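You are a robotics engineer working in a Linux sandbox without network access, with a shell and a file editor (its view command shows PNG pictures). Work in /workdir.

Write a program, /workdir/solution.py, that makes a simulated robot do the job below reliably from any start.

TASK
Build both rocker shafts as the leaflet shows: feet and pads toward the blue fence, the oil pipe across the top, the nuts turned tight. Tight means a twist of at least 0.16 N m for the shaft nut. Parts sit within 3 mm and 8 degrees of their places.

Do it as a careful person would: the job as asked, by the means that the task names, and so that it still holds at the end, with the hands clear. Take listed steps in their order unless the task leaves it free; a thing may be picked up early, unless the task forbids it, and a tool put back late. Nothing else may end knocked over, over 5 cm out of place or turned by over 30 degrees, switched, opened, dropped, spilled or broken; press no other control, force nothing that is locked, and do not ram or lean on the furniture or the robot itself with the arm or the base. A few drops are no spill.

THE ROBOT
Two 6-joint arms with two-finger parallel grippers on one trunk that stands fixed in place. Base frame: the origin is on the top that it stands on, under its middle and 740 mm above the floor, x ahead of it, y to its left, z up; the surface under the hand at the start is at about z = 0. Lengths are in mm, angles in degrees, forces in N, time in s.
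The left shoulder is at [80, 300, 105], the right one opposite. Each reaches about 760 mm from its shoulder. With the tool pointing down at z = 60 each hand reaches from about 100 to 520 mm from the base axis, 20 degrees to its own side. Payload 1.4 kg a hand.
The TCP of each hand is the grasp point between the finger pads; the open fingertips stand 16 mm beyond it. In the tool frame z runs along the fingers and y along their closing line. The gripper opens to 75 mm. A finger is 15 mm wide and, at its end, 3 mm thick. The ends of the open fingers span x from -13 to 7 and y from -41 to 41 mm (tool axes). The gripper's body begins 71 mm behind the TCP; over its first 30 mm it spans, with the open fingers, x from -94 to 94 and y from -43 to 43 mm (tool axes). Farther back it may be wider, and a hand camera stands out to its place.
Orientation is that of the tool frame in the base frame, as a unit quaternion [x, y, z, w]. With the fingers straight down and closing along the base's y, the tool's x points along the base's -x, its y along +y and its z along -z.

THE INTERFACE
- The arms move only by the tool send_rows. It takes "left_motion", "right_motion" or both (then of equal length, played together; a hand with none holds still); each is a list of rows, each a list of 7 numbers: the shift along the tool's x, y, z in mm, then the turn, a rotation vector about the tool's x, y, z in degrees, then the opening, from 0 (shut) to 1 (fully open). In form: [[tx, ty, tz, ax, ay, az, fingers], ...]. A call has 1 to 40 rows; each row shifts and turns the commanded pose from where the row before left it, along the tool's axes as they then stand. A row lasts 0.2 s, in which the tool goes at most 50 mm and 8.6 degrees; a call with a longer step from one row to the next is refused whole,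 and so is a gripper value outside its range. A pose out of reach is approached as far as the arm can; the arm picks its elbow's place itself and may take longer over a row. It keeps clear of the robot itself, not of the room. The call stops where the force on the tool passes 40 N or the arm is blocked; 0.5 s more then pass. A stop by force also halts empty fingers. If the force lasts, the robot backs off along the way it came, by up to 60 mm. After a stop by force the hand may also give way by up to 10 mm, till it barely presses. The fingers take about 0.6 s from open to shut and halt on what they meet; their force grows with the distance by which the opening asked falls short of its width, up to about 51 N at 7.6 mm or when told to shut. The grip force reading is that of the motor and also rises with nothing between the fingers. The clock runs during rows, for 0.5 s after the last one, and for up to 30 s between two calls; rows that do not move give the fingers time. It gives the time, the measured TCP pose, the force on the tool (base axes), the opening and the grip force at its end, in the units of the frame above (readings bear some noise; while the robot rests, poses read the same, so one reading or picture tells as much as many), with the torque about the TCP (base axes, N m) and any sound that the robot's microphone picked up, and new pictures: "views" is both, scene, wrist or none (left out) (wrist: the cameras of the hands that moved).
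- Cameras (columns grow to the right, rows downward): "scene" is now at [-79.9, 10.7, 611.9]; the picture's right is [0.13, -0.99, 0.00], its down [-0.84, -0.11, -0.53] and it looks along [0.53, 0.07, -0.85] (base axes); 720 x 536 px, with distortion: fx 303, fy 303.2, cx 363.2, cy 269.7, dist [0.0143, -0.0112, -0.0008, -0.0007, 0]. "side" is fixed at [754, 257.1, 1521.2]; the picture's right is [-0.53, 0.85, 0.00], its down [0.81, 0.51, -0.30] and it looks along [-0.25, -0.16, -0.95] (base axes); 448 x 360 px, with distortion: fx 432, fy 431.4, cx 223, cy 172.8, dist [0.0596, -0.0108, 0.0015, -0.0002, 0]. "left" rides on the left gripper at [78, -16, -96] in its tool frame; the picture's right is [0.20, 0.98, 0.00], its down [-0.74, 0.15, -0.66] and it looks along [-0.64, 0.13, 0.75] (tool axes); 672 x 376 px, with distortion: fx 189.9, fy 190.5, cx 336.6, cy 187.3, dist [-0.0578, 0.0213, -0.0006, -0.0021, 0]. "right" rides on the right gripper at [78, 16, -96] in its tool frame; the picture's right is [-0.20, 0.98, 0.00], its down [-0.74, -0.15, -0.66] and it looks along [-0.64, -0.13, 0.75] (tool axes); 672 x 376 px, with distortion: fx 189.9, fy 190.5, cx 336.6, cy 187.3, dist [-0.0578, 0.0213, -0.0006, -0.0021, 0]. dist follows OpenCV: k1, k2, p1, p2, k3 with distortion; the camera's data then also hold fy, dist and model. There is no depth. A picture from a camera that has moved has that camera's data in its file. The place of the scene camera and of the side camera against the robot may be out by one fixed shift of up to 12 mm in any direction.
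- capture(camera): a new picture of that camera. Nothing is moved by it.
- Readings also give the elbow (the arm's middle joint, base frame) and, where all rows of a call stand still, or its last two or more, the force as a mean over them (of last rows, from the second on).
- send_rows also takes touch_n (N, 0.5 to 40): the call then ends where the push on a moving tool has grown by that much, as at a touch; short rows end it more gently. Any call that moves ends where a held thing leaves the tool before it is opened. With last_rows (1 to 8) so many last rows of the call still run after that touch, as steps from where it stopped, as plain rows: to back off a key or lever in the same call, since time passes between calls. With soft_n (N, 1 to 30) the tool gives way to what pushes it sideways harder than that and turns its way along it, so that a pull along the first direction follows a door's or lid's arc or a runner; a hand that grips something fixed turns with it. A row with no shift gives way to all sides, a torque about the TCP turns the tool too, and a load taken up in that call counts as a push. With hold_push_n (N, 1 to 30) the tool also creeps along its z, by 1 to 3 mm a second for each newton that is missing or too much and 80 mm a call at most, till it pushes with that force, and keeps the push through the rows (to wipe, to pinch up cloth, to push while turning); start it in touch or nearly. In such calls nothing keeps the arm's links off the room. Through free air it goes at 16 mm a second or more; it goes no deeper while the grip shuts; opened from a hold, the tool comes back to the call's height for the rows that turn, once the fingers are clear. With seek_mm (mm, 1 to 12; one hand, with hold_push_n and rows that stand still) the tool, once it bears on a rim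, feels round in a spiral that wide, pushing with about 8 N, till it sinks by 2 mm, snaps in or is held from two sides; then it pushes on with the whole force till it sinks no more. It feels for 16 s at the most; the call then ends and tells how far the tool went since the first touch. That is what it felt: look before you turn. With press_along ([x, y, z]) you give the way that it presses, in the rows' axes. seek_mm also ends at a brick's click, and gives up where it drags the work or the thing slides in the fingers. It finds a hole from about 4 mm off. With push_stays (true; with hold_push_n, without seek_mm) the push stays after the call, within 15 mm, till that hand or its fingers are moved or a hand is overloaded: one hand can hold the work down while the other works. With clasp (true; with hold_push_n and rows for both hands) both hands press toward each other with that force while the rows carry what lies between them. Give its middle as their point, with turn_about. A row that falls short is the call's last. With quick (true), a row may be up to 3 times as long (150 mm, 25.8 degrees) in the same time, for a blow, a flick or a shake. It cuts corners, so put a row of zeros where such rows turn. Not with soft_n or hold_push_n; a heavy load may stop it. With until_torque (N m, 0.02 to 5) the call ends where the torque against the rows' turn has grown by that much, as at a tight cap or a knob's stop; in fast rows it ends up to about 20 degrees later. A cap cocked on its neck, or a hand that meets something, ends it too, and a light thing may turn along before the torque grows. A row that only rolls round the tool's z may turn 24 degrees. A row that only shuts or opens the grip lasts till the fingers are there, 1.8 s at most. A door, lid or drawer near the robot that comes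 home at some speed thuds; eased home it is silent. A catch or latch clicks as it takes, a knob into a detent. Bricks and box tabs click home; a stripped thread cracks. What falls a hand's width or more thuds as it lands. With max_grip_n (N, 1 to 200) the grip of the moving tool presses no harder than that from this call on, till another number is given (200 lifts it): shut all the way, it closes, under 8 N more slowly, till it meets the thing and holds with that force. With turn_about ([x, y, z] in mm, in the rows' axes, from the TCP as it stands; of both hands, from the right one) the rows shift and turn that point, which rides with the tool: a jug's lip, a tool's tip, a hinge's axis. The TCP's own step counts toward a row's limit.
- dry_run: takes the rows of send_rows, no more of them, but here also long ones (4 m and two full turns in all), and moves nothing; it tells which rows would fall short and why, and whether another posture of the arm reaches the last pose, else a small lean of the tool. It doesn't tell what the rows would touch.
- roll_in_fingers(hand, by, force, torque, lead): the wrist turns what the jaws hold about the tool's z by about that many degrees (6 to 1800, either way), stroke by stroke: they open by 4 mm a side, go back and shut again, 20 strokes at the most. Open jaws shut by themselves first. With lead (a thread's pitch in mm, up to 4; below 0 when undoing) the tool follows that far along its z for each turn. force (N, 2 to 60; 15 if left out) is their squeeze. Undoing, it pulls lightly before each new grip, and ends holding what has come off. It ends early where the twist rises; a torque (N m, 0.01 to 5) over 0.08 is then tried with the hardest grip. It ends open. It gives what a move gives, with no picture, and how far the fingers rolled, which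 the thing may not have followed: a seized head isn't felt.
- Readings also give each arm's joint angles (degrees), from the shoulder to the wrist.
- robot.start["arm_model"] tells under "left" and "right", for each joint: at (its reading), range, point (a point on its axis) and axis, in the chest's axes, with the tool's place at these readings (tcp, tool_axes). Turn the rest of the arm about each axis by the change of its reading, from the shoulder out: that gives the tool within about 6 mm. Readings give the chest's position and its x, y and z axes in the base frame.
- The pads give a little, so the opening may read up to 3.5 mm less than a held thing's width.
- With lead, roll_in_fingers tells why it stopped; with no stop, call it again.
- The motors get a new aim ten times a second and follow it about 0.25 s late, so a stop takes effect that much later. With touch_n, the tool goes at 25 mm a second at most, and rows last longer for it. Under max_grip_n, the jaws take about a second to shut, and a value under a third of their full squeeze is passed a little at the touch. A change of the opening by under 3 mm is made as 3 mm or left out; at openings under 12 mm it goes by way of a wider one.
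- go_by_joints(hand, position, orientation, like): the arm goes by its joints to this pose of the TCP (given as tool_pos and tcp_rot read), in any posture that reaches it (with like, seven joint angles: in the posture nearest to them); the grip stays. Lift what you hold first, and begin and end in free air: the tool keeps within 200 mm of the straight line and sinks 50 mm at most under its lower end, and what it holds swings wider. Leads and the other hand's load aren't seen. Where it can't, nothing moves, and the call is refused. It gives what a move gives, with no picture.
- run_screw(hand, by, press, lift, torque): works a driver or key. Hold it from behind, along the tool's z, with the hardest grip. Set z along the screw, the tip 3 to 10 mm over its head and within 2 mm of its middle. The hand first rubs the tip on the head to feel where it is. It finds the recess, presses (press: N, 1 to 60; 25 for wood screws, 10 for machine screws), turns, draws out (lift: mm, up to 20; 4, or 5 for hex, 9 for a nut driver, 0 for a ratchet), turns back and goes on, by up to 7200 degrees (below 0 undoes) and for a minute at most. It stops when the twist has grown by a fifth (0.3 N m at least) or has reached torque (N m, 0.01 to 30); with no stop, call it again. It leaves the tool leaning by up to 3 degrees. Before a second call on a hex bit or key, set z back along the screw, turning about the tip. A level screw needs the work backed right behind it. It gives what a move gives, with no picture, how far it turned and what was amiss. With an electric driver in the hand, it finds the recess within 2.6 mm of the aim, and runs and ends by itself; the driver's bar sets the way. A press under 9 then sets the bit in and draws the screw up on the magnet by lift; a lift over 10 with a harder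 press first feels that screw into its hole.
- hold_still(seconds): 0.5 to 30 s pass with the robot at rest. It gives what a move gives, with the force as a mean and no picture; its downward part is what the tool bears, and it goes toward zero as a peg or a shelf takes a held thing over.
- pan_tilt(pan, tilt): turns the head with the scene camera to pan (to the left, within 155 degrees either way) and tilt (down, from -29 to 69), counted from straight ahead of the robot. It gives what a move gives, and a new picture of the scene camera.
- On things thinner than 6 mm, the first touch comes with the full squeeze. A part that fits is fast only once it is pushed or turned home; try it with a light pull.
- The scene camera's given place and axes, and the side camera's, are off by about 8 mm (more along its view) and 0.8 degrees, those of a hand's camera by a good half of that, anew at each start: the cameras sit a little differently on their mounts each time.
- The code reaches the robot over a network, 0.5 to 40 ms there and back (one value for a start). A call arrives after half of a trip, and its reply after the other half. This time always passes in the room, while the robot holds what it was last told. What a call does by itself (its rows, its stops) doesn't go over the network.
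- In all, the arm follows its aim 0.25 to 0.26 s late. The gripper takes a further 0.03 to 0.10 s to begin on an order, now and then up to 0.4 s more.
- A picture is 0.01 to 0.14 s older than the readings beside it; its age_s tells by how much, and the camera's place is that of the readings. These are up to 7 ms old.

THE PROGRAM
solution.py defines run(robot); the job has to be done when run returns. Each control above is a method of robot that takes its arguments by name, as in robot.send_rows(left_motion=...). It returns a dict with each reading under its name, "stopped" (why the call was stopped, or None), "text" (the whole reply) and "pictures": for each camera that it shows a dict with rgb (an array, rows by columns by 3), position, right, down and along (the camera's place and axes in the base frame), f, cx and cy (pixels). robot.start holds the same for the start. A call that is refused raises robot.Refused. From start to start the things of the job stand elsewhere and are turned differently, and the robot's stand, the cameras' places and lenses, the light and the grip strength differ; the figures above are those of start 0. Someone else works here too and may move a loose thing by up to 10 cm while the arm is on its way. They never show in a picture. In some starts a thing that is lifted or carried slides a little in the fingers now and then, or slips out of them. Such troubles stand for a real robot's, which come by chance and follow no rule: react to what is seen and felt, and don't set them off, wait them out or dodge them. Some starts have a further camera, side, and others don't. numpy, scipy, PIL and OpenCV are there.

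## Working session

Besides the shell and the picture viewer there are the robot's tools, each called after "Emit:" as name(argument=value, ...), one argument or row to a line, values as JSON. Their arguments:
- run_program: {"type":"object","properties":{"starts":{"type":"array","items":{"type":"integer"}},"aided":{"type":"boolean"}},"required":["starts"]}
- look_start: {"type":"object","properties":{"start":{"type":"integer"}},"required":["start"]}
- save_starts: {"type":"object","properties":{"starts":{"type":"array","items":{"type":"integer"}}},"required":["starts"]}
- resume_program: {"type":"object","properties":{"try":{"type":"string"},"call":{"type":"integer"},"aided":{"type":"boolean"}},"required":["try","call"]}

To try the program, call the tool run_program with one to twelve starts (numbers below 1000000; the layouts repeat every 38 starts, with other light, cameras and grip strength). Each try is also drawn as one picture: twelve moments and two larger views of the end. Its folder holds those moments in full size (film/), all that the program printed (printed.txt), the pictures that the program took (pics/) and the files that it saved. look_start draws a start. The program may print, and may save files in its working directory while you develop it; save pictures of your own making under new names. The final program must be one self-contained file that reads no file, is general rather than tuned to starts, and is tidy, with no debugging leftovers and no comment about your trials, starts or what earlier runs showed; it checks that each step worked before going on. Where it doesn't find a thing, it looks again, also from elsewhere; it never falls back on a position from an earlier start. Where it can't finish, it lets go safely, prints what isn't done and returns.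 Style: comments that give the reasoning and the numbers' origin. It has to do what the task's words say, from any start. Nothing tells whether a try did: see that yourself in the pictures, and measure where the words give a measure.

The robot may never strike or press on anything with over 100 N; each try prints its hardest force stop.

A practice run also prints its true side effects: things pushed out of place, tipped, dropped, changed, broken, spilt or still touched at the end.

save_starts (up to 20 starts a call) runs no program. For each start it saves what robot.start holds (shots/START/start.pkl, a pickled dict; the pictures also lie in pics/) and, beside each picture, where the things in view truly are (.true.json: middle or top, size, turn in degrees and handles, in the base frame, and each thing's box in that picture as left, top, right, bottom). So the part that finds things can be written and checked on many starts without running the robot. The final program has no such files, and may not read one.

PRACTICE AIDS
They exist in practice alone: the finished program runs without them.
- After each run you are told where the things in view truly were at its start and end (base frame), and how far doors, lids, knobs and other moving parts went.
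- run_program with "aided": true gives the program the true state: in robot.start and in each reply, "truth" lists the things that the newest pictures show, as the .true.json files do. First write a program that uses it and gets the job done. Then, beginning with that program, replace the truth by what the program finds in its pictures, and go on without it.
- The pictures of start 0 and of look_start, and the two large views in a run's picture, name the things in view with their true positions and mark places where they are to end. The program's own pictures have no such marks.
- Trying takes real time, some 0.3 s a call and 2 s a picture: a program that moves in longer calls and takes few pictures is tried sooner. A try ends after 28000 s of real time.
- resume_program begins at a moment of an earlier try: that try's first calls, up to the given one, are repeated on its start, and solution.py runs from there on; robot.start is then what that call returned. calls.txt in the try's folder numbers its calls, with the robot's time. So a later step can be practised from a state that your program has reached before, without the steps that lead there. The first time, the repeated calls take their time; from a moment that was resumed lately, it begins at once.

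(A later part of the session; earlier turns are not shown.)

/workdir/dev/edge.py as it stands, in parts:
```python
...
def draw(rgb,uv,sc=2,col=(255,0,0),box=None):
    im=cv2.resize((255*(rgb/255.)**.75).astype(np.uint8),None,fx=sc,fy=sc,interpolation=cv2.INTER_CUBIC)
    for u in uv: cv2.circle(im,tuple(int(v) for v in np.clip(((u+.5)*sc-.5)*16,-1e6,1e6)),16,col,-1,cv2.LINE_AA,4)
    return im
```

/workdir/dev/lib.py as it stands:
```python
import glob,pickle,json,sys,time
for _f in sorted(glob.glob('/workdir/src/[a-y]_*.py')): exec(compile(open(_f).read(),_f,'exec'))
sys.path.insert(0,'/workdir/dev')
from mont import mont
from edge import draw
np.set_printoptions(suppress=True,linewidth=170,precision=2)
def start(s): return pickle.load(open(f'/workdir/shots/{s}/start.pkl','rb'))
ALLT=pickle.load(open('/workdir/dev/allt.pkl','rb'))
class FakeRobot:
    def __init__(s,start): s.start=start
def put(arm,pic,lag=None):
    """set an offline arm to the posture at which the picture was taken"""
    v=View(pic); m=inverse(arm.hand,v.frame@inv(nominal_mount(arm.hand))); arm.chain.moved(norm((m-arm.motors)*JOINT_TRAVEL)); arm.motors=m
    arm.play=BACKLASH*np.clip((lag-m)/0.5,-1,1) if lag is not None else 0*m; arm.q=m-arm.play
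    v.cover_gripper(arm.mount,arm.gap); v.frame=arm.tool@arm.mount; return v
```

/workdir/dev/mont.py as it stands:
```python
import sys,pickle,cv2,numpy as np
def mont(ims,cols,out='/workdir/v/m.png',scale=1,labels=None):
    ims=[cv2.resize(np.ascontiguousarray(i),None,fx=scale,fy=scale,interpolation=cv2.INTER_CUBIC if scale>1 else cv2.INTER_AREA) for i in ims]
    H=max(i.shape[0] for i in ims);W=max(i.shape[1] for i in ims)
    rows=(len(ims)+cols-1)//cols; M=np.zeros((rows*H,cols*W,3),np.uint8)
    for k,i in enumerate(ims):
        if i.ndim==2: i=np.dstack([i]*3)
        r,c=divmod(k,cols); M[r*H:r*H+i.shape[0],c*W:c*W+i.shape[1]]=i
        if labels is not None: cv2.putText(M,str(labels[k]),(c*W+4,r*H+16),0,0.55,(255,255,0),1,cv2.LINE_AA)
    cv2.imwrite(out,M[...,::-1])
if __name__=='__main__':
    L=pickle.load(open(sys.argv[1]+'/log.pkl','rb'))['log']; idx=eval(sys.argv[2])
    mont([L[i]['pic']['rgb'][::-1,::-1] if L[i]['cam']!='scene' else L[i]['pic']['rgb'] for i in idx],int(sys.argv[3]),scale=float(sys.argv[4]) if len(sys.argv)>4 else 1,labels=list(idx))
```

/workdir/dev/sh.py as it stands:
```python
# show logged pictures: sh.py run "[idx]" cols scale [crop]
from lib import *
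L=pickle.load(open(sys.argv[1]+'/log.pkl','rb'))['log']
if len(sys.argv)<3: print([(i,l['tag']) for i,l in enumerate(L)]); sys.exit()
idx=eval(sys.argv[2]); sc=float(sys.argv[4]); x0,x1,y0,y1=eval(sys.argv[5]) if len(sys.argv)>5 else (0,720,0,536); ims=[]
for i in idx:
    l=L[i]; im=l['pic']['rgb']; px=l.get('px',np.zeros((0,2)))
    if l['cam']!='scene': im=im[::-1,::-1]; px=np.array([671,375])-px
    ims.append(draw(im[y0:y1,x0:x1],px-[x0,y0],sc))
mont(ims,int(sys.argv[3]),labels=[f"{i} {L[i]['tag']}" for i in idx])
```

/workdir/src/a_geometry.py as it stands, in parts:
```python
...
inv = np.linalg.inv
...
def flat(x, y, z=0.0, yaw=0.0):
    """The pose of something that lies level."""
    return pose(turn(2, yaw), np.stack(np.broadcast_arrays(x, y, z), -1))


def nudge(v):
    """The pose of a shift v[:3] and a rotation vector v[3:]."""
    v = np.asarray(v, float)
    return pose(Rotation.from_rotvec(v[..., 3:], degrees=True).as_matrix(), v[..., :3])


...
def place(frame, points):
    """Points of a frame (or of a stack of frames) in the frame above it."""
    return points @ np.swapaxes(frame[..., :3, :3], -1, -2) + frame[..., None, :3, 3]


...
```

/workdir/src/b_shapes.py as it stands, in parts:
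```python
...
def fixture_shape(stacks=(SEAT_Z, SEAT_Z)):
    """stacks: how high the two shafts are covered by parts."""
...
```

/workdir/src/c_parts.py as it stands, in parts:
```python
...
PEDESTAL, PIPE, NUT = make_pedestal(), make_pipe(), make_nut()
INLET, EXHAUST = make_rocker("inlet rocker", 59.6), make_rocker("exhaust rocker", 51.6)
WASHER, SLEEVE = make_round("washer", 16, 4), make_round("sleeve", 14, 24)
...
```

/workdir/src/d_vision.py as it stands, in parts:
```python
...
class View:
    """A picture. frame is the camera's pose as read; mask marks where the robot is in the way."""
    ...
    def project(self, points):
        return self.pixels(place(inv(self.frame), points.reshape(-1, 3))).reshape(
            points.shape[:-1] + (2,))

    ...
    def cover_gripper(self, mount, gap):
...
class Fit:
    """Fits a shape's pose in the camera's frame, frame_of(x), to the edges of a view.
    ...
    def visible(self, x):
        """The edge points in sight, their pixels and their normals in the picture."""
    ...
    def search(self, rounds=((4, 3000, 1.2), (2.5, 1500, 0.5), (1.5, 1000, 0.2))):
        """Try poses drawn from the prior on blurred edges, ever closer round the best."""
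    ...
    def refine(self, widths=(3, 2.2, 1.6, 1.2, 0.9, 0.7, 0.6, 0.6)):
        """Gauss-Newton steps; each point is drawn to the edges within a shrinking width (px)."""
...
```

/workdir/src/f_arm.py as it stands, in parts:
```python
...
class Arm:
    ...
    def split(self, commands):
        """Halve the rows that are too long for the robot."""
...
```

Emit:
run_program(
  starts=[0],
)

```text
start 0: the program ran to its end; ended at 243 s after 107 calls; force stops 0; side effects: none; picture: runs/013_start0/film.png
truly, at the start (base frame, mm): shaft pedestal middle [134.0, -130.0, 11.0], turned -16.0 degrees; thrust washer middle [450.0, -127.0, 14.0], turned -90.0 degrees; inlet rocker middle [592.0, -18.0, 8.0], turned 168.0 degrees; spacer sleeve middle [536.0, -386.0, 12.0], turned -102.0 degrees; inlet rocker middle [264.0, 412.0, 8.0], turned 99.0 degrees; thrust washer middle [450.0, -189.0, 14.0], turned -90.0 degrees; shaft pedestal middle [183.0, -224.0, 11.0], turned -79.0 degrees; shaft pedestal middle [553.0, -175.0, 11.0], turned 27.0 degrees; thrust washer middle [450.0, -251.0, 14.0], turned -90.0 degrees; exhaust rocker middle [99.0, 154.0, 8.0], turned 36.0 degrees; spacer sleeve middle [372.0, -162.0, 12.0], turned 86.0 degrees; exhaust rocker middle [279.0, 248.0, 8.0], turned 47.0 degrees; thrust washer middle [450.0, -313.0, 14.0], turned -90.0 degrees; shaft pedestal middle [282.0, -332.0, 11.0], turned -14.0 degrees; oil pipe middle [170.0, -12.0, 12.0], turned 139.0 degrees; shaft nut middle [523.0, 48.0, 8.0], turned -61.0 degrees
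truly, at the end (base frame, mm): shaft pedestal middle [134.0, -130.0, 11.0], turned -16.0 degrees; thrust washer middle [450.0, -127.0, 14.0], turned -90.0 degrees; inlet rocker middle [592.0, -18.0, 8.0], turned 168.0 degrees; spacer sleeve middle [536.0, -386.0, 12.0], turned -102.0 degrees; inlet rocker middle [264.0, 412.0, 8.0], turned 99.0 degrees; thrust washer middle [450.0, -189.0, 14.0], turned -90.0 degrees; shaft pedestal middle [183.0, -224.0, 11.0], turned -79.0 degrees; shaft pedestal middle [553.0, -175.0, 11.0], turned 27.0 degrees; thrust washer middle [360.0, -15.0, 64.0], turned -10.0 degrees; exhaust rocker middle [99.0, 154.0, 8.0], turned 36.0 degrees; spacer sleeve middle [271.0, -72.0, 14.0], turned -82.0 degrees; exhaust rocker middle [361.0, -10.0, 74.0], turned -85.0 degrees; thrust washer middle [450.0, -313.0, 14.0], turned -90.0 degrees; shaft pedestal middle [366.0, -15.0, 51.0], turned -90.0 degrees; oil pipe middle [170.0, -12.0, 12.0], turned 139.0 degrees; shaft nut middle [523.0, 48.0, 8.0], turned -61.0 degrees
.3, 0.2, -0.8]
left_mean force: [-0.63, -0.86, 4.03]
left_wrist_torque: [-0.08, 0.0, -0.04]
left_finger_gap: 33.3
left_grip_force: 50.7
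left_joint angles: [42.4, 11.0, 0.0, 102.2, 29.4, 74.6, -19.6]
left_elbow: [112.1, 251.9, 364.2]
right_tool_pos: [26.0, -491.3, 179.7]
right_tcp_rot: [0.766, 0.641, -0.028, 0.027]
right_wrist_force: [0.6, 0.1, -0.6]
right_mean force: [0.3, -2.28, 1.43]
right_wrist_torque: [0.01, 0.03, -0.03]
right_finger_gap: 74.9
right_grip_force: 0.0
right_joint a
   seek [-3.21 -1.27 80.72 -2.38 -0.14 -1.85] [ 0.3  0.2 -0.8]
  in hand [ 0.85  1.77 -2.55 -6.14  3.81  1.16] sup 0.52 sd [1.4  0.92 0.5  1.01 0.57 1.14]
   low fix [-0.52 -0.13  0.56 -0.03 -0.04  0.1 ] 0.64 part off [-1.94 -0.5  -6.04 -8.4   3.76 -0.91]
sleeve plan (array([ 28., -45.,  45.]), np.float64(135.0), np.float64(60.0)) -8.5
sleeve hover [-1.11  0.   -1.06 -0.03 -0.04  0.03  1.11 -0.42  0.  ] 0.84
  grasp [-0.55 -0.14 -0.93 -0.01 -0.12  0.    0.87 -0.77  0.  ] 0.82 off [ 1.31 -6.09  5.01  0.85  0.16 -0.2 ]
  gap 26.3
  in hand [-5.18 -1.42  0.4   0.25  4.48  0.01] sup 0.89 sd [0.89 1.18 0.18 0.91 0.95 3.  ]
   lag [ 1.39  1.75 -3.35  2.3   2.44  1.22] [50.63  6.75 89.56 50.34 32.67 48.39]
  in hand [ 0.06 -1.48  0.01  1.4  -2.97 -0.01] sup 0.83 sd [0.92 1.22 0.17 1.   1.05 3.  ]
   above fix [ 0.53  0.34  0.93 -0.07 -0.03  0.15] 0.69 part off [ -3.34  -3.75 -12.24   2.54  -2.05   0.15]
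   lag [ 1.12  1.86  0.56  1.58 -0.99  0.93]
  in hand [-0.21  2.01 -0.04 -0.14  0.69  0.  ] sup 0.84 sd [0.83 1.18 0.16 0.93 0.97 3.  ]
   stud fix [-0.94 -0.53  0.03 -0.08  0.04  0.02] 0.68 part off [ 4.65 -7.44 25.34 -0.92 -4.59 -1.39]
clock: 238.2
left_tool_pos: [22.4, 491.0, 180.1]
left_tcp_rot: [0.77, -0.638, -0.029, -0.019]
left_wrist_force: [0.2, -0.2, 1.2]
left_mean force: [0.61, -0.41, 0.8]
left_wrist_torque: [0.03, -0.04, -0.04]
left_finger_gap: 74.9
left_grip_force: 0.0
left_joint angles: [-100.7, -9.5, 0.0, 100.1, 85.5, 90.4, 0.0]
left_elbow: [64.0, 277.0, 365.0]
right_tool_pos: [366.2, -27.2, 189.8]
right_tcp_rot: [0.084, 0.896, 0.036, 0.434]
right_wrist_force: [-3.7, -7.8, 6.1]
right_mean force: [0.77, 0.66, 6.61]
right_wrist_torque: [0.07, 0.08, 0.04]
right_finger_gap: 26.3
right_grip_force: 51.2
right_joint ang
   seek [ -1.78  -6.12 174.1   -1.34  -6.38  -2.38] [-3.7 -7.8  6.1]
  in hand [-0.23 -0.82  0.31  0.49 -0.31  0.  ] sup 0.87 sd [0.91 1.2  0.16 0.96 1.02 3.  ]
   low fix [-0.17 -1.11  0.38  0.   -0.03 -0.1 ] 0.66 part off [-2.1  -8.01 99.76 -0.95 -7.01 -2.33]
```

```bash
cd /workdir/dev && cat > calls.py <<'EOF'
from lib import *
C=pickle.load(open(sys.argv[1]+'/log.pkl','rb'))['calls']
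a,b=(int(sys.argv[2]),int(sys.argv[3])) if len(sys.argv)>2 else (0,9999)
import re
for c in C:
    if not a<=c['n']<=b or c['name']=='capture': continue
    o=c['out']; extra=[l for l in o['text'].split('\n') if not re.match(r'(left_|right_|clock|chest|head)',l)]
    s=f"{c['n']} {c['name'][:4]} t={o['clock']}"
    if 'cmds' in c: s+=f" {c['h'][0]} n={len(c['cmds'])} lag {np.round(c['cmds'][-1]-c['motors'],1)} q {np.round(c['motors']).astype(int)} F {o[c['h']+'_wrist_force']}"
    print(s,' | '.join(extra)[:400])
EOF
python3 calls.py ../runs/013_start0 1 200 | cut -c1-520
```

```text
1 go_b t=1.2 
2 send t=5.5 l n=19 lag [ 0.8 -1.4  1.2  0.5 -0.3  0.7] q [100  -9 100  85   0   0] F [0.7, 3.8, 2.2] left joints allow a turn about the tool's z of: [100.0, -110.0]
3 go_b t=6.3 
4 send t=10.7 r n=19 lag [-0.3 -1.1  1.2  0.3  0.  -0.6] q [-100  -10  100   85    1    0] F [0.8, -3.5, 3.0] right joints allow a turn about the tool's z of: [100.0, -100.0]
5 send t=15.4 l n=21 lag [-0.6 -0.9  1.1 -1.1 -0.8 -1. ] q [-52 -13 103  73 -16 -40] F [2.5, -2.3, 2.8] left joints allow a turn about the tool's z of: [170.0, -80.0]
7 send t=17.8 l n=8 lag [-0.3  1.7 -2.2  1.1 -1.7 -1.3] q [-72  45  49  79 -37 -78] F [-2.2, 9.2, -3.5] left joints allow a turn about the tool's z of: [30.0, -30.0]
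9 send t=22.7 l n=19 lag [ 0.3 -1.6  1.1 -1.   1.3  1. ] q [-4  9 86 76  3 20] F [5.2, -0.4, 2.0] left joints allow a turn about the tool's z of: [100.0, -150.0]
11 send t=26.6 l n=16 lag [-0.4 -0.6  1.1 -1.1  1.1  1.1] q [-55 -30 115  70  26  44] F [2.7, 0.2, 3.5] left joints allow a turn about the tool's z of: [70.0, -190.0]
13 send t=31.7 l n=22 lag [-0.5 -0.4  1.  -0.4 -1.7 -1.6] q [-77 -36 128  72 -52 -69] F [1.3, -1.5, 2.4] left joints allow a turn about the tool's z of: [220.0, -40.0]
15 send t=36.9 l n=23 lag [ 0.7  1.2 -1.4  0.5  1.2  1.3] q [100 -10 101  85   0   0] F [1.4, -3.0, -3.9] left joints allow a turn about the tool's z of: [110.0, -110.0]
16 send t=42.7 r n=26 lag [ 0.4  1.  -1.2 -0.9  0.9  0.9] q [57 -3 97 52 12 17] F [-1.4, -3.4, -2.0] right joints allow a turn about the tool's z of: [100.0, -140.0]
18 send t=46.5 r n=15 lag [ 0.5 -1.   1.   0.7 -0.8 -1.4] q [ 69  -5 112  67  -5 -39] F [2.7, 3.1, 1.6] right joints allow a turn about the tool's z of: [170.0, -80.0]
20 send t=50.6 r n=16 lag [-0.2  0.8 -1.3 -1.  -1.2 -1. ] q [ 15   2 109  41 -39 -49] F [-5.3, 0.5, -2.3] right joints allow a turn about the tool's z of: [180.0, -60.0]
22 send t=55.4 r n=18 lag [0.3 0.5 0.4 0.1 0.8 0.9] q [74 47 31 81 34 56] F [-1.6, -6.0, -2.3] right joints allow a turn about the tool's z of: [60.0, -10.0]
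24 send t=59.9 r n=19 lag [-0.3 -0.8  1.1 -1.6 -1.2 -1.3] q [ 57 -21 110  57 -33 -39] F [1.1, 3.2, 2.4] right joints allow a turn about the tool's z of: [170.0, -80.0]
26 send t=63.1 r n=12 lag [ 0.1  0.5  1.1 -0.1 -1.3 -0.7] q [-34  -8 130  64 -44 -86] F [0.5, 1.3, 1.6] right joints allow a turn about the tool's z of: [220.0, -20.0]
27 send t=64.2 r n=2 lag [ 0.2  0.3  1.2 -0.3 -1.   0.2] q [-34  -8 130  64 -45 -87] F [0.6, 0.9, 1.7] right joints allow a turn about the tool's z of: [220.0, -20.0]
29 send t=66.4 r n=7 lag [ 0.3  0.6  0.9 -1.1 -0.9  0.8] q [-34  -3 138  51 -45 -86] F [-0.4, -0.7, 1.1] right joints allow a turn about the tool's z of: [220.0, -30.0]
31 send t=67.6 r n=2 lag [ 0.5  0.5  0.8 -0.6 -0.6  0.8] q [-34  -3 138  50 -45 -86] F [-0.3, -0.1, 2.5] right joints allow a turn about the tool's z of: [220.0, -30.0]
32 send t=69.5 r n=7 lag [ 0.3 -1.  -1.   0.6 -0.7  0.6] q [-34  -8 131  62 -45 -86] F [-0.6, -1.0, -4.0] right joints allow a turn about the tool's z of: [220.0, -30.0]
34 send t=74.0 r n=19 lag [ 0.4  1.2 -1.9  1.   2.2  2.3] q [54 18 71 73 40 66] F [-2.3, -6.2, -5.4] right joints allow a turn about the tool's z of: [40.0, -190.0]
36 send t=76.8 r n=11 lag [-0.3 -1.4  0.7 -1.6  0.6 -0.7] q [54 15 83 62 41 65] F [2.3, 6.3, 1.8] right joints allow a turn about the tool's z of: [50.0, -190.0]
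38 send t=88.7 right joints allow a turn about the tool's z of: [50.0, -190.0] | the right tool went since the first touch: [-0.8, 1.2, -61.7]
39 go_b t=89.4 
41 send t=90.7 r n=2 lag [-0.   0.2 -0.2  0.2  0.1  0.2] q [54 16 97 46 41 65] F [-0.7, -0.7, -0.2] right joints allow a turn about the tool's z of: [50.0, -190.0]
43 send t=94.2 r n=15 lag [-0.2  1.4 -1.4  1.3  0.1  0.5] q [53 17 72 70 41 65] F [-2.9, -5.2, -4.0] right joints allow a turn about the tool's z of: [50.0, -190.0]
44 send t=95.5 r n=2 lag [-0.2  1.1 -1.   0.4  0.1  0.4] q [53 17 72 71 41 65] F [-2.9, -5.8, -5.3] right joints allow a turn about the tool's z of: [50.0, -190.0]
46 send t=101.7 r n=21 lag [-0.2  1.6 -0.1  1.3 -0.   0.8] q [ 19  31  83  73  45 104] F [0.2, -1.4, 1.2] right joints allow a turn about the tool's z of: [10.0, -230.0]
47 send t=102.9 r n=2 lag [-0.2  1.3  0.   0.7 -0.1  0.6] q [ 19  31  83  74  45 105] F [-0.5, 0.5, 0.4] right joints allow a turn about the tool's z of: [10.0, -230.0]
49 send t=104.9 r n=7 lag [ 0.4  1.   1.  -1.1 -0.7  0.5] q [ 20  34  89  65  44 105] F [0.4, 0.5, 2.1] right joints allow a turn about the tool's z of: [10.0, -230.0]
51 send t=106.5 r n=2 lag [ 0.4  1.   0.9 -0.6 -0.8  0.5] q [ 20  34  89  65  45 105] F [2.9, 1.5, 3.6] right joints allow a turn about the tool's z of: [10.0, -230.0]
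52 send t=108.5 r n=7 lag [-0.3 -1.4 -1.3  0.7 -0.6  0.5] q [ 19  31  82  74  44 105] F [-0.8, 0.0, -3.0] right joints allow a turn about the tool's z of: [10.0, -230.0]
54 send t=113.8 r n=23 lag [ 0.3 -1.3  0.4 -0.6 -0.6 -0.9] q [53  9 86 54 34 49] F [4.2, 4.4, 2.6] right joints allow a turn about the tool's z of: [70.0, -170.0]
56 send t=116.1 r n=8 lag [-0.3 -1.3  0.8 -1.  -0.3 -0.4] q [51  9 94 47 33 49] F [2.1, 5.6, 2.1] right joints allow a turn about the tool's z of: [70.0, -170.0]
58 send t=134.1 right joints allow a turn about the tool's z of: [70.0, -170.0] | the right tool went since the first touch: [-4.0, 4.3, 0.4]
59 go_b t=134.8 
61 send t=136.1 r n=2 lag [-0.1  0.3 -0.3  0.5  0.2  0.1] q [ 52   4 102  37  33  48] F [0.2, 0.0, 0.5] right joints allow a turn about the tool's z of: [70.0, -170.0]
63 send t=138.0 r n=7 lag [-0.3  0.8 -1.1  1.1  0.   0. ] q [52  4 93 46 33 48] F [-2.7, -4.0, -3.3] right joints allow a turn about the tool's z of: [70.0, -170.0]
64 send t=139.3 r n=2 lag [-0.2  0.8 -1.   0.7  0.1  0.1] q [52  4 92 47 33 48] F [-2.9, -5.5, -4.3] right joints allow a turn about the tool's z of: [70.0, -170.0]
66 send t=145.1 r n=25 lag [-0.8 -0.9  0.8  1.  -0.5 -1.3] q [-100  -10  100   85    0    0] F [-0.1, -3.1, 2.2] right joints allow a turn about the tool's z of: [110.0, -110.0]
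67 send t=148.7 l n=14 lag [-0.6  0.7  0.8 -0.8 -1.4 -2.2] q [-28  -6 125  67 -31 -99] F [1.0, 0.9, 1.3] left joints allow a turn about the tool's z of: [230.0, -10.0]
68 send t=149.8 l n=2 lag [-0.5  0.5  0.9 -0.6 -0.9 -0.7] q [ -28   -6  125   67  -32 -101] F [-0.7, 0.9, 2.0] left joints allow a turn about the tool's z of: [230.0, -10.0]
70 send t=151.8 l n=7 lag [-0.4  1.   0.5 -0.6 -0.9 -0.9] q [ -29   -2  133   56  -32 -101] F [0.1, 0.3, 2.3] left joints allow a turn about the tool's z of: [240.0, -10.0]
72 send t=153.0 l n=2 lag [-0.4  0.8  0.6 -0.4 -0.8 -0.7] q [ -29   -2  133   56  -32 -101] F [0.9, 1.9, 2.7] left joints allow a turn about the tool's z of: [240.0, -10.0]
73 send t=154.9 l n=7 lag [ 0.3 -1.3 -1.3  1.  -0.8 -0.7] q [ -28   -6  126   67  -32 -101] F [-1.3, 0.0, -5.1] left joints allow a turn about the tool's z of: [240.0, -10.0]
75 send t=162.3 l n=33 lag [-0.6  0.5 -1.3 -2.3  0.9  1.4] q [-44  14  75  57  11  16] F [-4.5, 5.1, -6.5] left joints allow a turn about the tool's z of: [100.0, -140.0]
77 send t=165.6 l n=13 lag [-0.3 -1.8  0.6 -1.8 -0.3  0.6] q [-45  12  86  46   9  17] F [4.6, -4.2, 0.5] left joints allow a turn about the tool's z of: [100.0, -140.0]
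79 send t=189.2 left joints allow a turn about the tool's z of: [100.0, -140.0] | the left tool went since the first touch: [0.9, 1.1, -50.3] | stopped in row 5 (left hand): it sank and bears again, or is held from two sides; the commanded pose is now the measured one
80 go_b t=189.9 
82 send t=191.2 l n=2 lag [ 0.2  0.1  0.  -0.6 -0.4 -0.2] q [-43  11 102  30  16  20] F [-1.6, 0.5, 0.9] left joints allow a turn about the tool's z of: [100.0, -140.0]
84 send t=194.7 l n=15 lag [ 0.4  1.  -1.3  1.1 -0.4 -0.3] q [-42  12  76  55  16  20] F [-5.7, 3.4, -3.5] left joints allow a turn about the tool's z of: [100.0, -140.0]
85 send t=196.7 l n=2 lag [ 0.5  1.1 -1.4  1.  -0.5 -0.4] q [-42  12  76  55  16  20] F [-1.8, -0.2, -0.3] left joints allow a turn about the tool's z of: [100.0, -140.0]
87 send t=203.5 l n=31 lag [ 0.4  0.4  1.2  0.3 -0.5 -1. ] q [100 -10 100  85   0   0] F [1.0, 0.6, 2.0] left joints allow a turn about the tool's z of: [100.0, -100.0]
88 send t=208.8 r n=17 lag [ 1.6  1.5 -0.8  0.9  1.9  2.8] q [ 37  11 110  53  43  86] F [1.2, -0.2, 2.5] right joints allow a turn about the tool's z of: [30.0, -220.0]
89 send t=210.0 r n=2 lag [ 1.5  1.2 -0.7  0.7  1.   1.5] q [ 37  12 110  53  44  87] F [0.2, -1.8, 1.5] right joints allow a turn about the tool's z of: [30.0, -220.0]
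91 send t=212.0 r n=7 lag [ 1.4  1.  -0.4  0.2  1.   1.2] q [ 37  16 116  43  44  87] F [-1.7, 1.1, 3.2] right joints allow a turn about the tool's z of: [30.0, -220.0]
93 send t=213.3 r n=2 lag [ 1.3  0.9 -0.3  0.5  0.8  1. ] q [ 37  16 116  43  44  87] F [-1.2, -0.5, 3.4] right joints allow a turn about the tool's z of: [30.0, -220.0]
94 send t=215.2 r n=7 lag [ 1.1 -0.9 -2.7  2.7  0.8  1.3] q [ 35  12 112  51  44  87] F [-1.2, 1.4, -4.0] right joints allow a turn about the tool's z of: [30.0, -220.0]
96 send t=218.4 r n=12 lag [ 1.4  1.8 -3.3  2.3  2.4  1.2] q [51  7 90 50 33 48] F [-2.3, -4.9, -4.0] right joints allow a turn about the tool's z of: [70.0, -170.0]
98 send t=221.4 r n=12 lag [ 1.1  1.9  0.6  1.6 -1.   0.9] q [52  6 92 45 37 49] F [0.0, 2.3, 8.8] right joints allow a turn about the tool's z of: [70.0, -170.0]
100 send t=238.2 right joints allow a turn about the tool's z of: [60.0, -170.0] | the right tool went since the first touch: [-5.1, -5.0, -0.5]
101 go_b t=239.0 
103 send t=240.2 r n=2 lag [ 0.2  0.1  0.1  0.  -0.1  0.1] q [53  4 96 43 39 50] F [-0.4, -2.2, -0.1] right joints allow a turn about the tool's z of: [60.0, -170.0]
105 send t=241.4 r n=3 lag [ 0.2  1.  -1.2  1.  -0.2  0.1] q [53  4 94 46 39 50] F [-1.9, -4.7, -4.0] right joints allow a turn about the tool's z of: [60.0, -170.0]
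106 send t=242.5 r n=2 lag [ 0.1  0.7 -0.8  0.5 -0.2  0. ] q [53  4 93 46 39 50] F [-2.1, -4.3, -2.8] right joints allow a turn about the tool's z of: [60.0, -170.0]
```

```bash
cd /workdir/dev && grep -v -E "^(left_|right_|clock)" ../runs/013_start0/printed.txt | cut -c1-170 | head -48; python3 sh.py ../runs/013_start0 "[19,20,21,22,23,24,25,29,30,31,32,33]" 4 2 "(250,420,110,270)"
```

```text
left [[0.78, 4.0], [0.78, 1.7], [0.73, 1.9], [0.7, 2.8], [0.77, 0.6]]
right [[0.78, 9.1], [0.73, 2.2], [0.75, 0.7], [0.75, 1.7], [0.75, 0.6]]
pedestal plan (array([34., 72., 45.]), np.int64(0), np.float64(63.0)) -9.1
pedestal hover [-1.08 -0.51 -1.42  0.13  0.17 -0.08  0.22 -1.76 -0.54] 0.73
  grasp [ 0.1   0.57  0.16 -0.06  0.06  0.06  0.66 -0.43  0.09] 0.72 off [ 0.09  2.55  0.62 -0.41  0.25  0.23]
  gap 32.5
  in hand [-2.68  1.56  0.91 -0.85  0.72 -3.36] sup 0.81 sd [0.63 1.19 0.22 0.58 0.77 1.38]
   lag [ 0.43  1.16 -1.93  1.02  2.21  2.29] [54.27 18.05 71.09 72.56 40.06 66.18]
  in hand [ 0.11  0.28 -0.27 -0.35 -0.5  -1.98] sup 0.75 sd [0.58 1.24 0.22 0.57 0.76 1.33]
   above fix [ 1.01  0.28  0.57 -0.11 -0.11 -0.2 ] 0.64 part off [ 0.08 -5.33 -8.91 -2.1  -1.57 -0.15]
   lag [-0.35 -1.44  0.67 -1.6   0.58 -0.68]
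  in hand [-0.18 -0.24 -0.7  -2.76  1.56 -1.01] sup 0.72 sd [0.57 1.34 0.22 0.59 0.77 1.38]
   stud fix [-0.57  0.16  0.72  0.02 -0.11  0.04] 0.67 part off [ 3.5  -0.64 -4.34 -3.33  0.47 -1.3 ]
   seek [ 0.75  2.   81.42 -2.84  1.33 -1.42] [-2.2 -0.4  1.6]
  in hand [ 0.36  1.21 -0.71 -1.12  1.11  1.48] sup 0.77 sd [0.57 1.35 0.16 0.56 0.79 1.48]
   low fix [ 1.04  0.92 -1.25 -0.38  0.15 -0.22] 0.68 part off [-0.37  1.17 17.64 -4.04  2.61  0.55]
washer plan (array([ 32., -75.,  45.]), np.float64(165.0), np.float64(72.0)) -10.9
washer hover [-0.48  0.06 -0.52 -0.04 -0.    0.05 -0.11  0.87  0.  ] 0.87
  grasp [-0.37 -0.2  -0.65 -0.   -0.01  0.02  0.69 -0.26  0.  ] 0.87 off [ 0.33 -1.13 -0.99  0.23 -0.03 -0.07]
  gap 29.9
  in hand [-1.34  0.86  0.73  1.17  0.5  -0.  ] sup 0.88 sd [0.72 2.7  0.47 0.8  1.11 3.  ]
   lag [ 0.34 -1.29  0.36 -0.61 -0.62 -0.94] [52.58  9.52 85.51 54.35 34.52 49.41]
  in hand [-0.97  1.63  0.45 -0.6   0.33  0.  ] sup 0.82 sd [0.79 2.74 0.41 0.82 1.18 3.  ]
   above fix [ 0.47  0.63  1.06  0.04 -0.16  0.19] 0.71 part off [ 1.23  2.34 -5.16 -0.48  0.36 -0.04]
   lag [-0.26 -1.27  0.77 -0.99 -0.32 -0.44]
  in hand [-0.72 -0.08 -1.92  5.88  0.23 -0.01] sup 0.84 sd [0.94 2.84 0.5  0.8  1.16 3.  ]
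   stud fix [-0.13 -0.43 -0.06  0.08 -0.15  0.11] 0.71 part off [-1.9  -0.85 -4.    6.14  0.58  0.12]
   seek [  0.51   0.94 145.41   3.69  -4.54   1.46] [0.4 6.1 7.8]
  in hand [ 0.49  0.62 -0.21  2.84 -0.98  0.  ] sup 0.87 sd [2.37 2.91 0.24 0.75 1.09 3.  ]
   low fix [ 1.57  1.76 -1.13 -0.29  0.01 -0.12] 0.71 part off [ 2.96  4.18 73.7   6.52 -5.89  1.94]
exhaust rocker plan (array([34., 25., 35.]), np.int64(0), np.float64(84.0)) -12.3
exhaust rocker hover [-0.35 -0.   -0.4   0.05  0.05 -0.05 -0.67 -0.89  0.33] 0.84
  grasp [-0.27  0.09 -0.69  0.    0.04 -0.02  0.48  0.26 -0.32] 0.79 off [ 0.58  0.94 -1.02 -0.08  0.13 -0.14]
  gap 33.3
  in hand [-0.58  0.53  0.61 -1.12 -0.53 -3.08] sup 0.68 sd [1.08 0.78 0.48 0.92 0.53 0.93]
   lag [-0.58  0.45 -1.34 -2.33  0.86  1.4 ] [-44.01  14.26  74.61  57.35  11.22  16.23]
  in hand [-0.53 -1.07  0.3  -1.69  0.28 -0.69] sup 0.64 sd [1.12 0.88 0.49 0.91 0.58 1.04]
   above fix [ 0.23 -1.45 -1.08 -0.04 -0.1   0.08] 0.68 part off [-4.92 -6.65 -8.89 -3.43  1.7  -0.07]
   lag [-0.28 -1.81  0.58 -1.84 -0.32  0.59]
  in hand [-1.28  0.26 -0.46 -0.89  2.01  1.98] sup 0.61 sd [1.23 0.95 0.51 0.89 0.5  1.04]
   stud fix [-0.14 -0.52  0.32 -0.02  0.01 -0.01] 0.69 part off [-3.33 -1.94 -9.07 -1.55  3.63  1.49]
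   seek [-3.21 -1.27 80.72 -2.38 -0.14 -1.85] [ 0.3  0.2 -0.8]
  in hand [ 0.85  1.77 -2.55 -6.14  3.81  1.16] sup 0.52 sd [1.4  0.92 0.5  1.01 0.57 1.14]
   low fix [-0.52 -0.13  0.56 -0.03 -0.04  0.1 ] 0.64 part off [-1.94 -0.5  -6.04 -8.4   3.76 -0.91]
sleeve plan (array([ 28., -45.,  45.]), np.float64(135.0), np.float64(60.0)) -8.5
sleeve hover [-1.11  0.   -1.06 -0.03 -0.04  0.03  1.11 -0.42  0.  ] 0.84
  grasp [-0.55 -0.14 -0.93 -0.01 -0.12  0.    0.87 -0.77  0.  ] 0.82 off [ 1.31 -6.09  5.01  0.85  0.16 -0.2 ]
  gap 26.3
```

View /workdir/v/m.png

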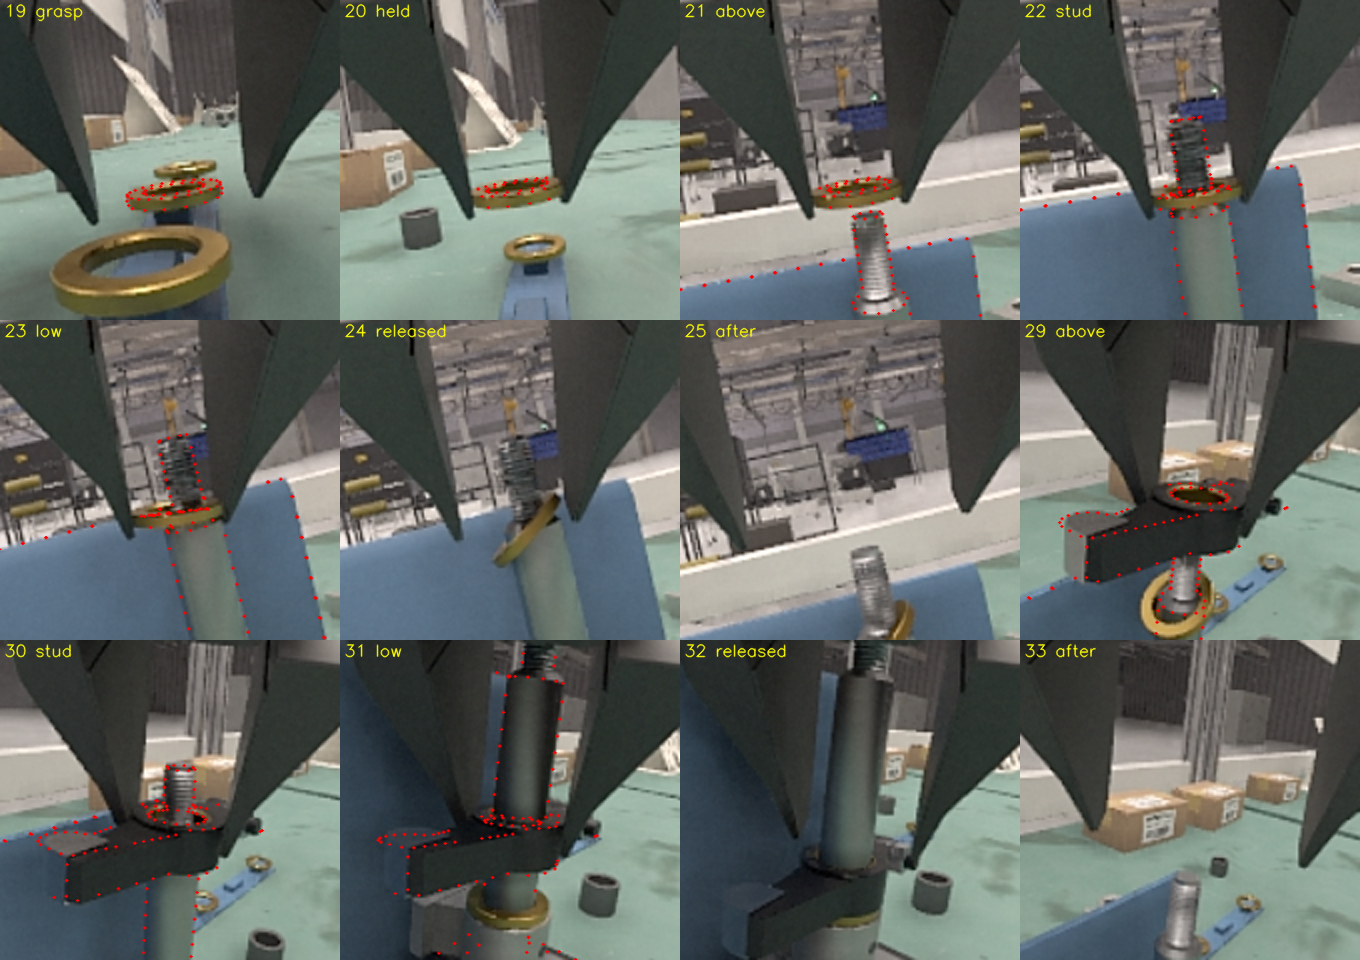

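```bash
cd /workdir/dev && cat > t6.py <<'EOF'
from lib import *
D=pickle.load(open('../runs/012_start0/log.pkl','rb')); L=D['log']; F=D['F']
ims=[]
for i,parts in ((16,[(PEDESTAL,40)]),(24,[(PEDESTAL,40)]),(40,[(PEDESTAL,40),(WASHER,62),(EXHAUST,66),(SLEEVE,82)]),(2,[]),(7,[]),(9,[])):
    l=L[i]; v=View(l['pic']); v.cover_gripper(l['mount'],l['gap']); C=l['frame']
    sh=fixture_shape(); 
    f=Fit(v,sh,lambda x:inv(C@nudge(x))@F,[2,2,2,.3,.3,.3],[(k.shape,flat(65,0,z)) for k,z in parts]).search(((3,1500,1),(1.5,1000,0.4))).refine(); C=C@nudge(f.x); v.frame=C
    px=[f.visible(f.x)[1]]
    for k,z in parts:
        g=Fit(v,k.shape,lambda x:inv(C)@F@flat(65+x[...,0],x[...,1],z+x[...,2],x[...,3]),[.3,.3,4,5],[(sh,inv(flat(65,0,z)))]).search(((2,1000,1),)).refine(); print(i,k.name,g.x,g.support); px.append(g.visible(g.x)[1])
    c=v.project(place(F,np.array([[65,0,45.]]))[0][None])[0]; x0,y0=int(np.clip(c[0]-60,0,552)),int(np.clip(c[1]-50,0,276))
    ims.append(draw(v.rgb[y0:y0+100,x0:x0+120][::-1,::-1],np.array([119,99])-(np.vstack(px)-[x0,y0]),4))
mont(ims,3)
EOF
python3 t6.py
```

```text
16 pedestal [-0.26  0.05 -2.54  1.55] 0.7232165088926273
24 pedestal [-0.29 -0.13 -1.94  0.79] 0.6718156838561078
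40 pedestal [-0.11  0.03 -2.49  1.64] 0.5306034632238639
40 washer [ 0.09 -0.02 -3.6  -0.  ] 0.5422729813551067
40 exhaust rocker [-0.22  0.07 -2.4   8.3 ] 0.6446353323091389
40 sleeve [-0.14 -0.04 -1.99 -0.  ] 0.7048266081493543
```

View /workdir/v/m.png

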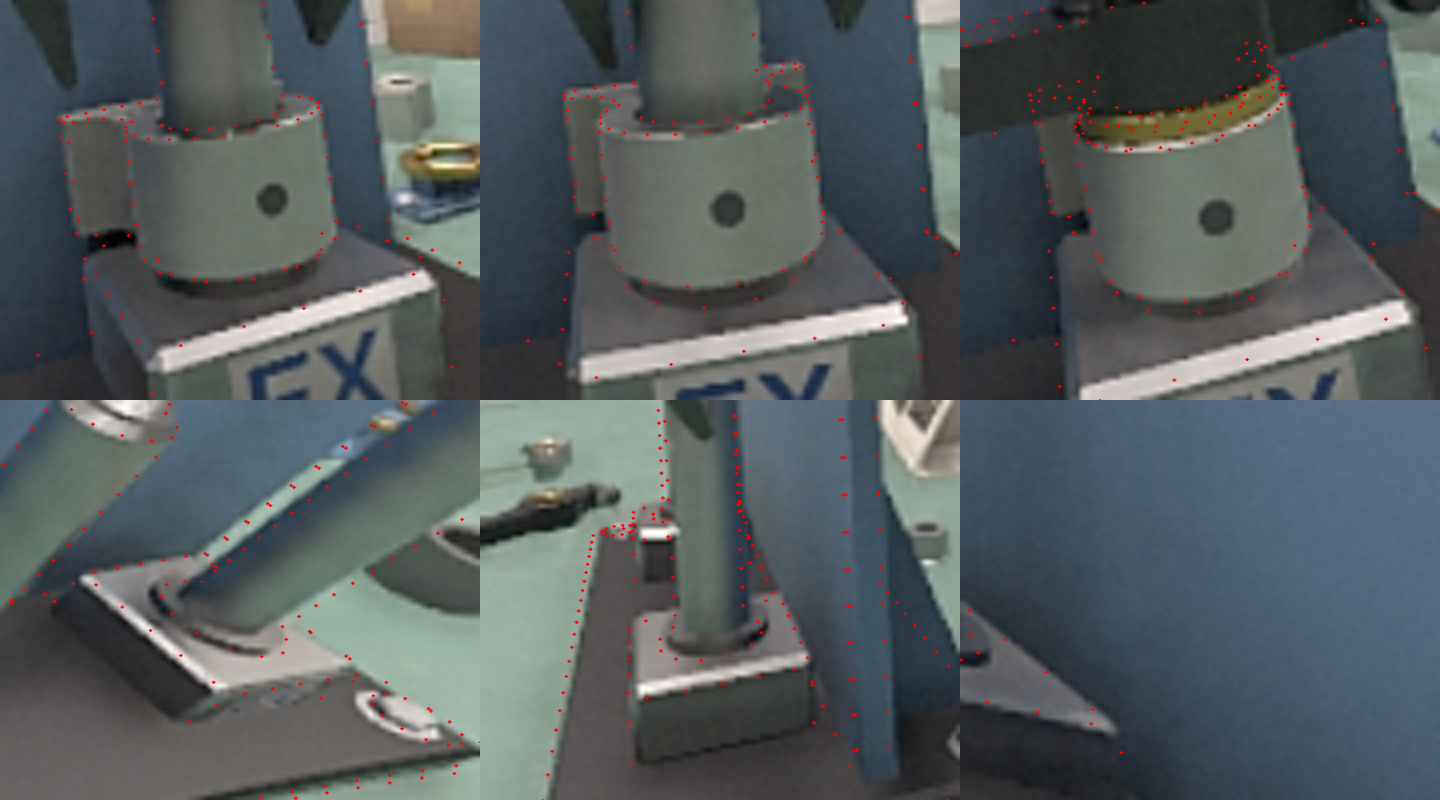

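```bash
cd /workdir/dev && rm -f cal1.pkl cal4.pkl cal5.pkl && cat ba.py edge.py | head -90
```

```text
from lib import *
def ba(make,w0,sig,items,widths=(1.6,1.2,0.9,0.7,0.6,0.6,0.6),pose_sig=(5,5,5,2,2,2),verbose=True):
    """items: dicts with view, C (shape frame in camera), optional pivot. Refines w and each C."""
    names=list(w0); w=np.array([w0[k] for k in names],float); w00=w.copy(); sg=np.array([sig.get(k,3.0) for k in names])
    for width in widths:
        mk=lambda w: make(**dict(zip(names,w)))
        S=mk(w); Sd=[mk(w+0.02*e) for e in np.eye(len(w))]
        H=np.diag(1/sg**2); g=-(w-w00)/sg**2; back=[]; sup=[]; rms=[]
        for it in items:
            v,C=it['view'],it['C']; eye=inv(C)[:3,3]; P,Tn=S.edges(eye); seen=place(C,P); px=v.pixels(seen)
            keep=(seen[:,2]>15)&v.shows(px)&~S.hides(eye,P)
            run=v.pixels(place(C,P+0.1*Tn))-px; run/=norm(run,axis=1)[:,None]+1e-12; n=(run[:,::-1]*[-1,1])[keep]; px=px[keep]
            if keep.sum()<8: back.append(None); continue
            off,st=v.steps(px,n,np.ceil(2.5*width+1)); sh=np.minimum(st,0.3)**2*np.exp(-0.5*(off/(1.5*width))**2); tot=sh.sum(1); miss=(sh*off).sum(1)/(tot+1e-9); tr=tot/(tot+0.008)/width**2
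            A=((v.pixels(place(C@nudge(0.01*np.eye(6)),P[keep]))-px)*n).sum(2).T/0.01
            B=np.array([((v.pixels(place(C,s.edges(eye)[0][keep]))-px)*n).sum(1)/0.02 for s in Sd]).T
            ps=np.array(it.get('sig',pose_sig),float); Haa=A.T@(A*tr[:,None])+np.diag(1/ps**2); Hab=A.T@(B*tr[:,None]); ga=A.T@(tr*miss)-it.setdefault('x',np.zeros(6))/ps**2
            K=np.linalg.solve(Haa,Hab); k0=np.linalg.solve(Haa,ga); H+=B.T@(B*tr[:,None])-Hab.T@K; g+=B.T@(tr*miss)-Hab.T@k0; back.append((k0,K))
            it['sup']=(tr*width**2).mean(); it['px']=px; it['tr']=tr*width**2; it['keep']=keep; it['miss']=miss; sup.append(it['sup']); rms.append(np.sqrt((tr*miss**2).sum()/tr.sum()))
        dw=np.linalg.solve(H,g); w+=dw
        for it,b in zip(items,back):
            if b is not None: d=b[0]-b[1]@dw; it['C']=it['C']@nudge(d); it['x']=it['x']+d
    res=dict(zip(names,w))
    if verbose: print('sup %.2f rms %.2f'%(np.mean(sup),np.mean(rms)),' '.join('%s=%.2f'%kv for kv in res.items()))
    return res
def overlay(it,sc=3,size=(260,190),flip=True):
    v,px=it['view'],it['px']; c=((px.min(0)+px.max(0))/2).astype(int); H,W=v.rgb.shape[:2]; x0=int(np.clip(c[0]-size[0]//2,0,W-size[0])); y0=int(np.clip(c[1]-size[1]//2,0,H-size[1]))
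    im=cv2.resize((255*(v.rgb[y0:y0+size[1],x0:x0+size[0]]/255.)**.75).astype(np.uint8),None,fx=sc,fy=sc,interpolation=cv2.INTER_CUBIC)
    for p,t in zip(px,it.get('tr',np.ones(len(px)))): cv2.circle(im,tuple(np.round(((p-[x0,y0]+0.5)*sc-0.5)*16).astype(int)),16,(255,0,0) if t>0.4 else (0,255,255),-1,cv2.LINE_AA,4)
    return im[::-1,::-1] if flip else im
import numpy as np, cv2
from scipy.spatial.transform import Rotation as Rot
def T(R=None,p=(0,0,0)):
    M=np.eye(4); M[:3,3]=p
    if R is not None: M[:3,:3]=R
    return M
def Tz(x,y,z,yaw): return T(Rot.from_euler('z',yaw,degrees=True).as_matrix(),(x,y,z))
def dT(v): return T(Rot.from_rotvec(v[3:],degrees=True).as_matrix(),v[:3])
def ap(M,X): return X@M[:3,:3].T+M[:3,3]
def camT(p):
    R=np.array([p['right'],p['down'],p['along']]).T; u,_,v=np.linalg.svd(R); return T(u@v,p['position'])
def pix(p,Xc):
    z=np.maximum(Xc[...,2],1e-3);x=Xc[...,0]/z;y=Xc[...,1]/z;r=np.minimum(x*x+y*y,6);k1,k2,p1,p2,k3=p['dist'];g=1+k1*r+k2*r*r+k3*r**3
    return np.stack([p['f']*(x*g+2*p1*x*y+p2*(r+2*x*x))+p['cx'],p['fy']*(y*g+p1*(r+2*y*y)+2*p2*x*y)+p['cy']],-1)
class Model:
    def __init__(s): s.P=[];s.D=[];s.solids=[];s.cyl=[]
    def line(s,a,b,n=None):
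        a,b=np.array(a,float),np.array(b,float);L=np.linalg.norm(b-a);n=n or 8
        t=(np.arange(n)+.5)/n; s.P.append(a+t[:,None]*(b-a)); s.D.append(np.tile((b-a)/L,(n,1)))
    def arc(s,c,r,z,a0=0,a1=360,n=24):
        a=np.radians(a0+(np.arange(n)+.5)/n*(a1-a0));s.P.append(np.c_[c[0]+r*np.cos(a),c[1]+r*np.sin(a),np.full(n,z)]);s.D.append(np.c_[-np.sin(a),np.cos(a),0*a])
    def prism(s,poly,z0,z1):
        q=np.array(poly,float);e=np.roll(q,-1,0)-q;n=np.c_[e[:,1],-e[:,0]];n/=np.linalg.norm(n,axis=1)[:,None]
        s.solids.append(np.vstack([np.c_[n,0*n[:,0],(n*q).sum(1)],[0,0,1,z1],[0,0,-1,-z0]]))
    def box(s,x0,x1,y0,y1,z0,z1,n=(10,6,4),bottom=True):
        q=[(x0,y0),(x1,y0),(x1,y1),(x0,y1)];s.prism(q,z0,z1)
        for i in range(4):
            a,b=q[i],q[(i+1)%4]
            s.line((*a,z1),(*b,z1),n[i%2]);s.line((*a,z0),(*a,z1),n[2])
            if bottom: s.line((*a,z0),(*b,z0),n[i%2])
    def post(s,c,r,z0,z1,n=10,solid=True):
        a=np.radians(np.arange(0,360,22.5))
        if solid: s.prism(np.c_[c[0]+r*np.cos(a),c[1]+r*np.sin(a)],z0,z1)
        if n: s.cyl.append((c,r,z0,z1,n))
    def points(s,eye):
        P,D=list(s.P),list(s.D)
        for c,r,z0,z1,n in s.cyl:
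            v=eye[:2]-c;d=np.linalg.norm(v);a=np.arctan2(v[1],v[0]);b=np.arccos(min(1,r/d))
            for t in (a-b,a+b):
                P.append(np.c_[np.full(n,c[0]+r*np.cos(t)),np.full(n,c[1]+r*np.sin(t)),z0+(np.arange(n)+.5)/n*(z1-z0)]);D.append(np.tile([0,0,1.],(n,1)))
        return np.vstack(P),np.vstack(D)
    def hides(s,eye,X,eps=.4):
        h=np.zeros(len(X),bool);d=X-eye
        for S in s.solids:
            num=S[:,3]-eps-S[:,:3]@eye;den=d@S[:,:3].T
            t=num/np.where(np.abs(den)<1e-9,1e-9,den)
            tin=np.where(den<0,t,-np.inf).max(1);tout=np.where(den>=0,t,np.inf).min(1)
            h|=(tin<tout)&(tin<1)&(tout>0)
        return h
def feat(rgb):
    L=np.log(cv2.GaussianBlur(rgb.astype(np.float32),(0,0),0.6)+25)
    return np.dstack([L.mean(2),2*(L[...,0]-L[...,1]),1.5*(L[...,2]-L[...,1])])
def search(F,uv,nrm,R,k=3):
    s=np.arange(-R-1,R+1.01,.5);tan=np.c_[-nrm[:,1],nrm[:,0]];pr=0
    for o in (-1,0,1):
        m=(uv[:,None]+s[None,:,None]*nrm[:,None]+o*tan[:,None]).astype(np.float32)
        pr=pr+cv2.remap(F,m,None,cv2.INTER_LINEAR,borderMode=cv2.BORDER_REPLICATE)/3
    g=np.linalg.norm(pr[:,2:]-pr[:,:-2],axis=2);s=s[1:-1]
    a,b,c=g[:,:-2],g[:,1:-1],g[:,2:];pk=np.where((b>a)&(b>=c),b,0)
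    off=s[1:-1]+.5*np.clip(.5*(a-c)/np.minimum(a-2*b+c,-1e-6),-.5,.5)
```

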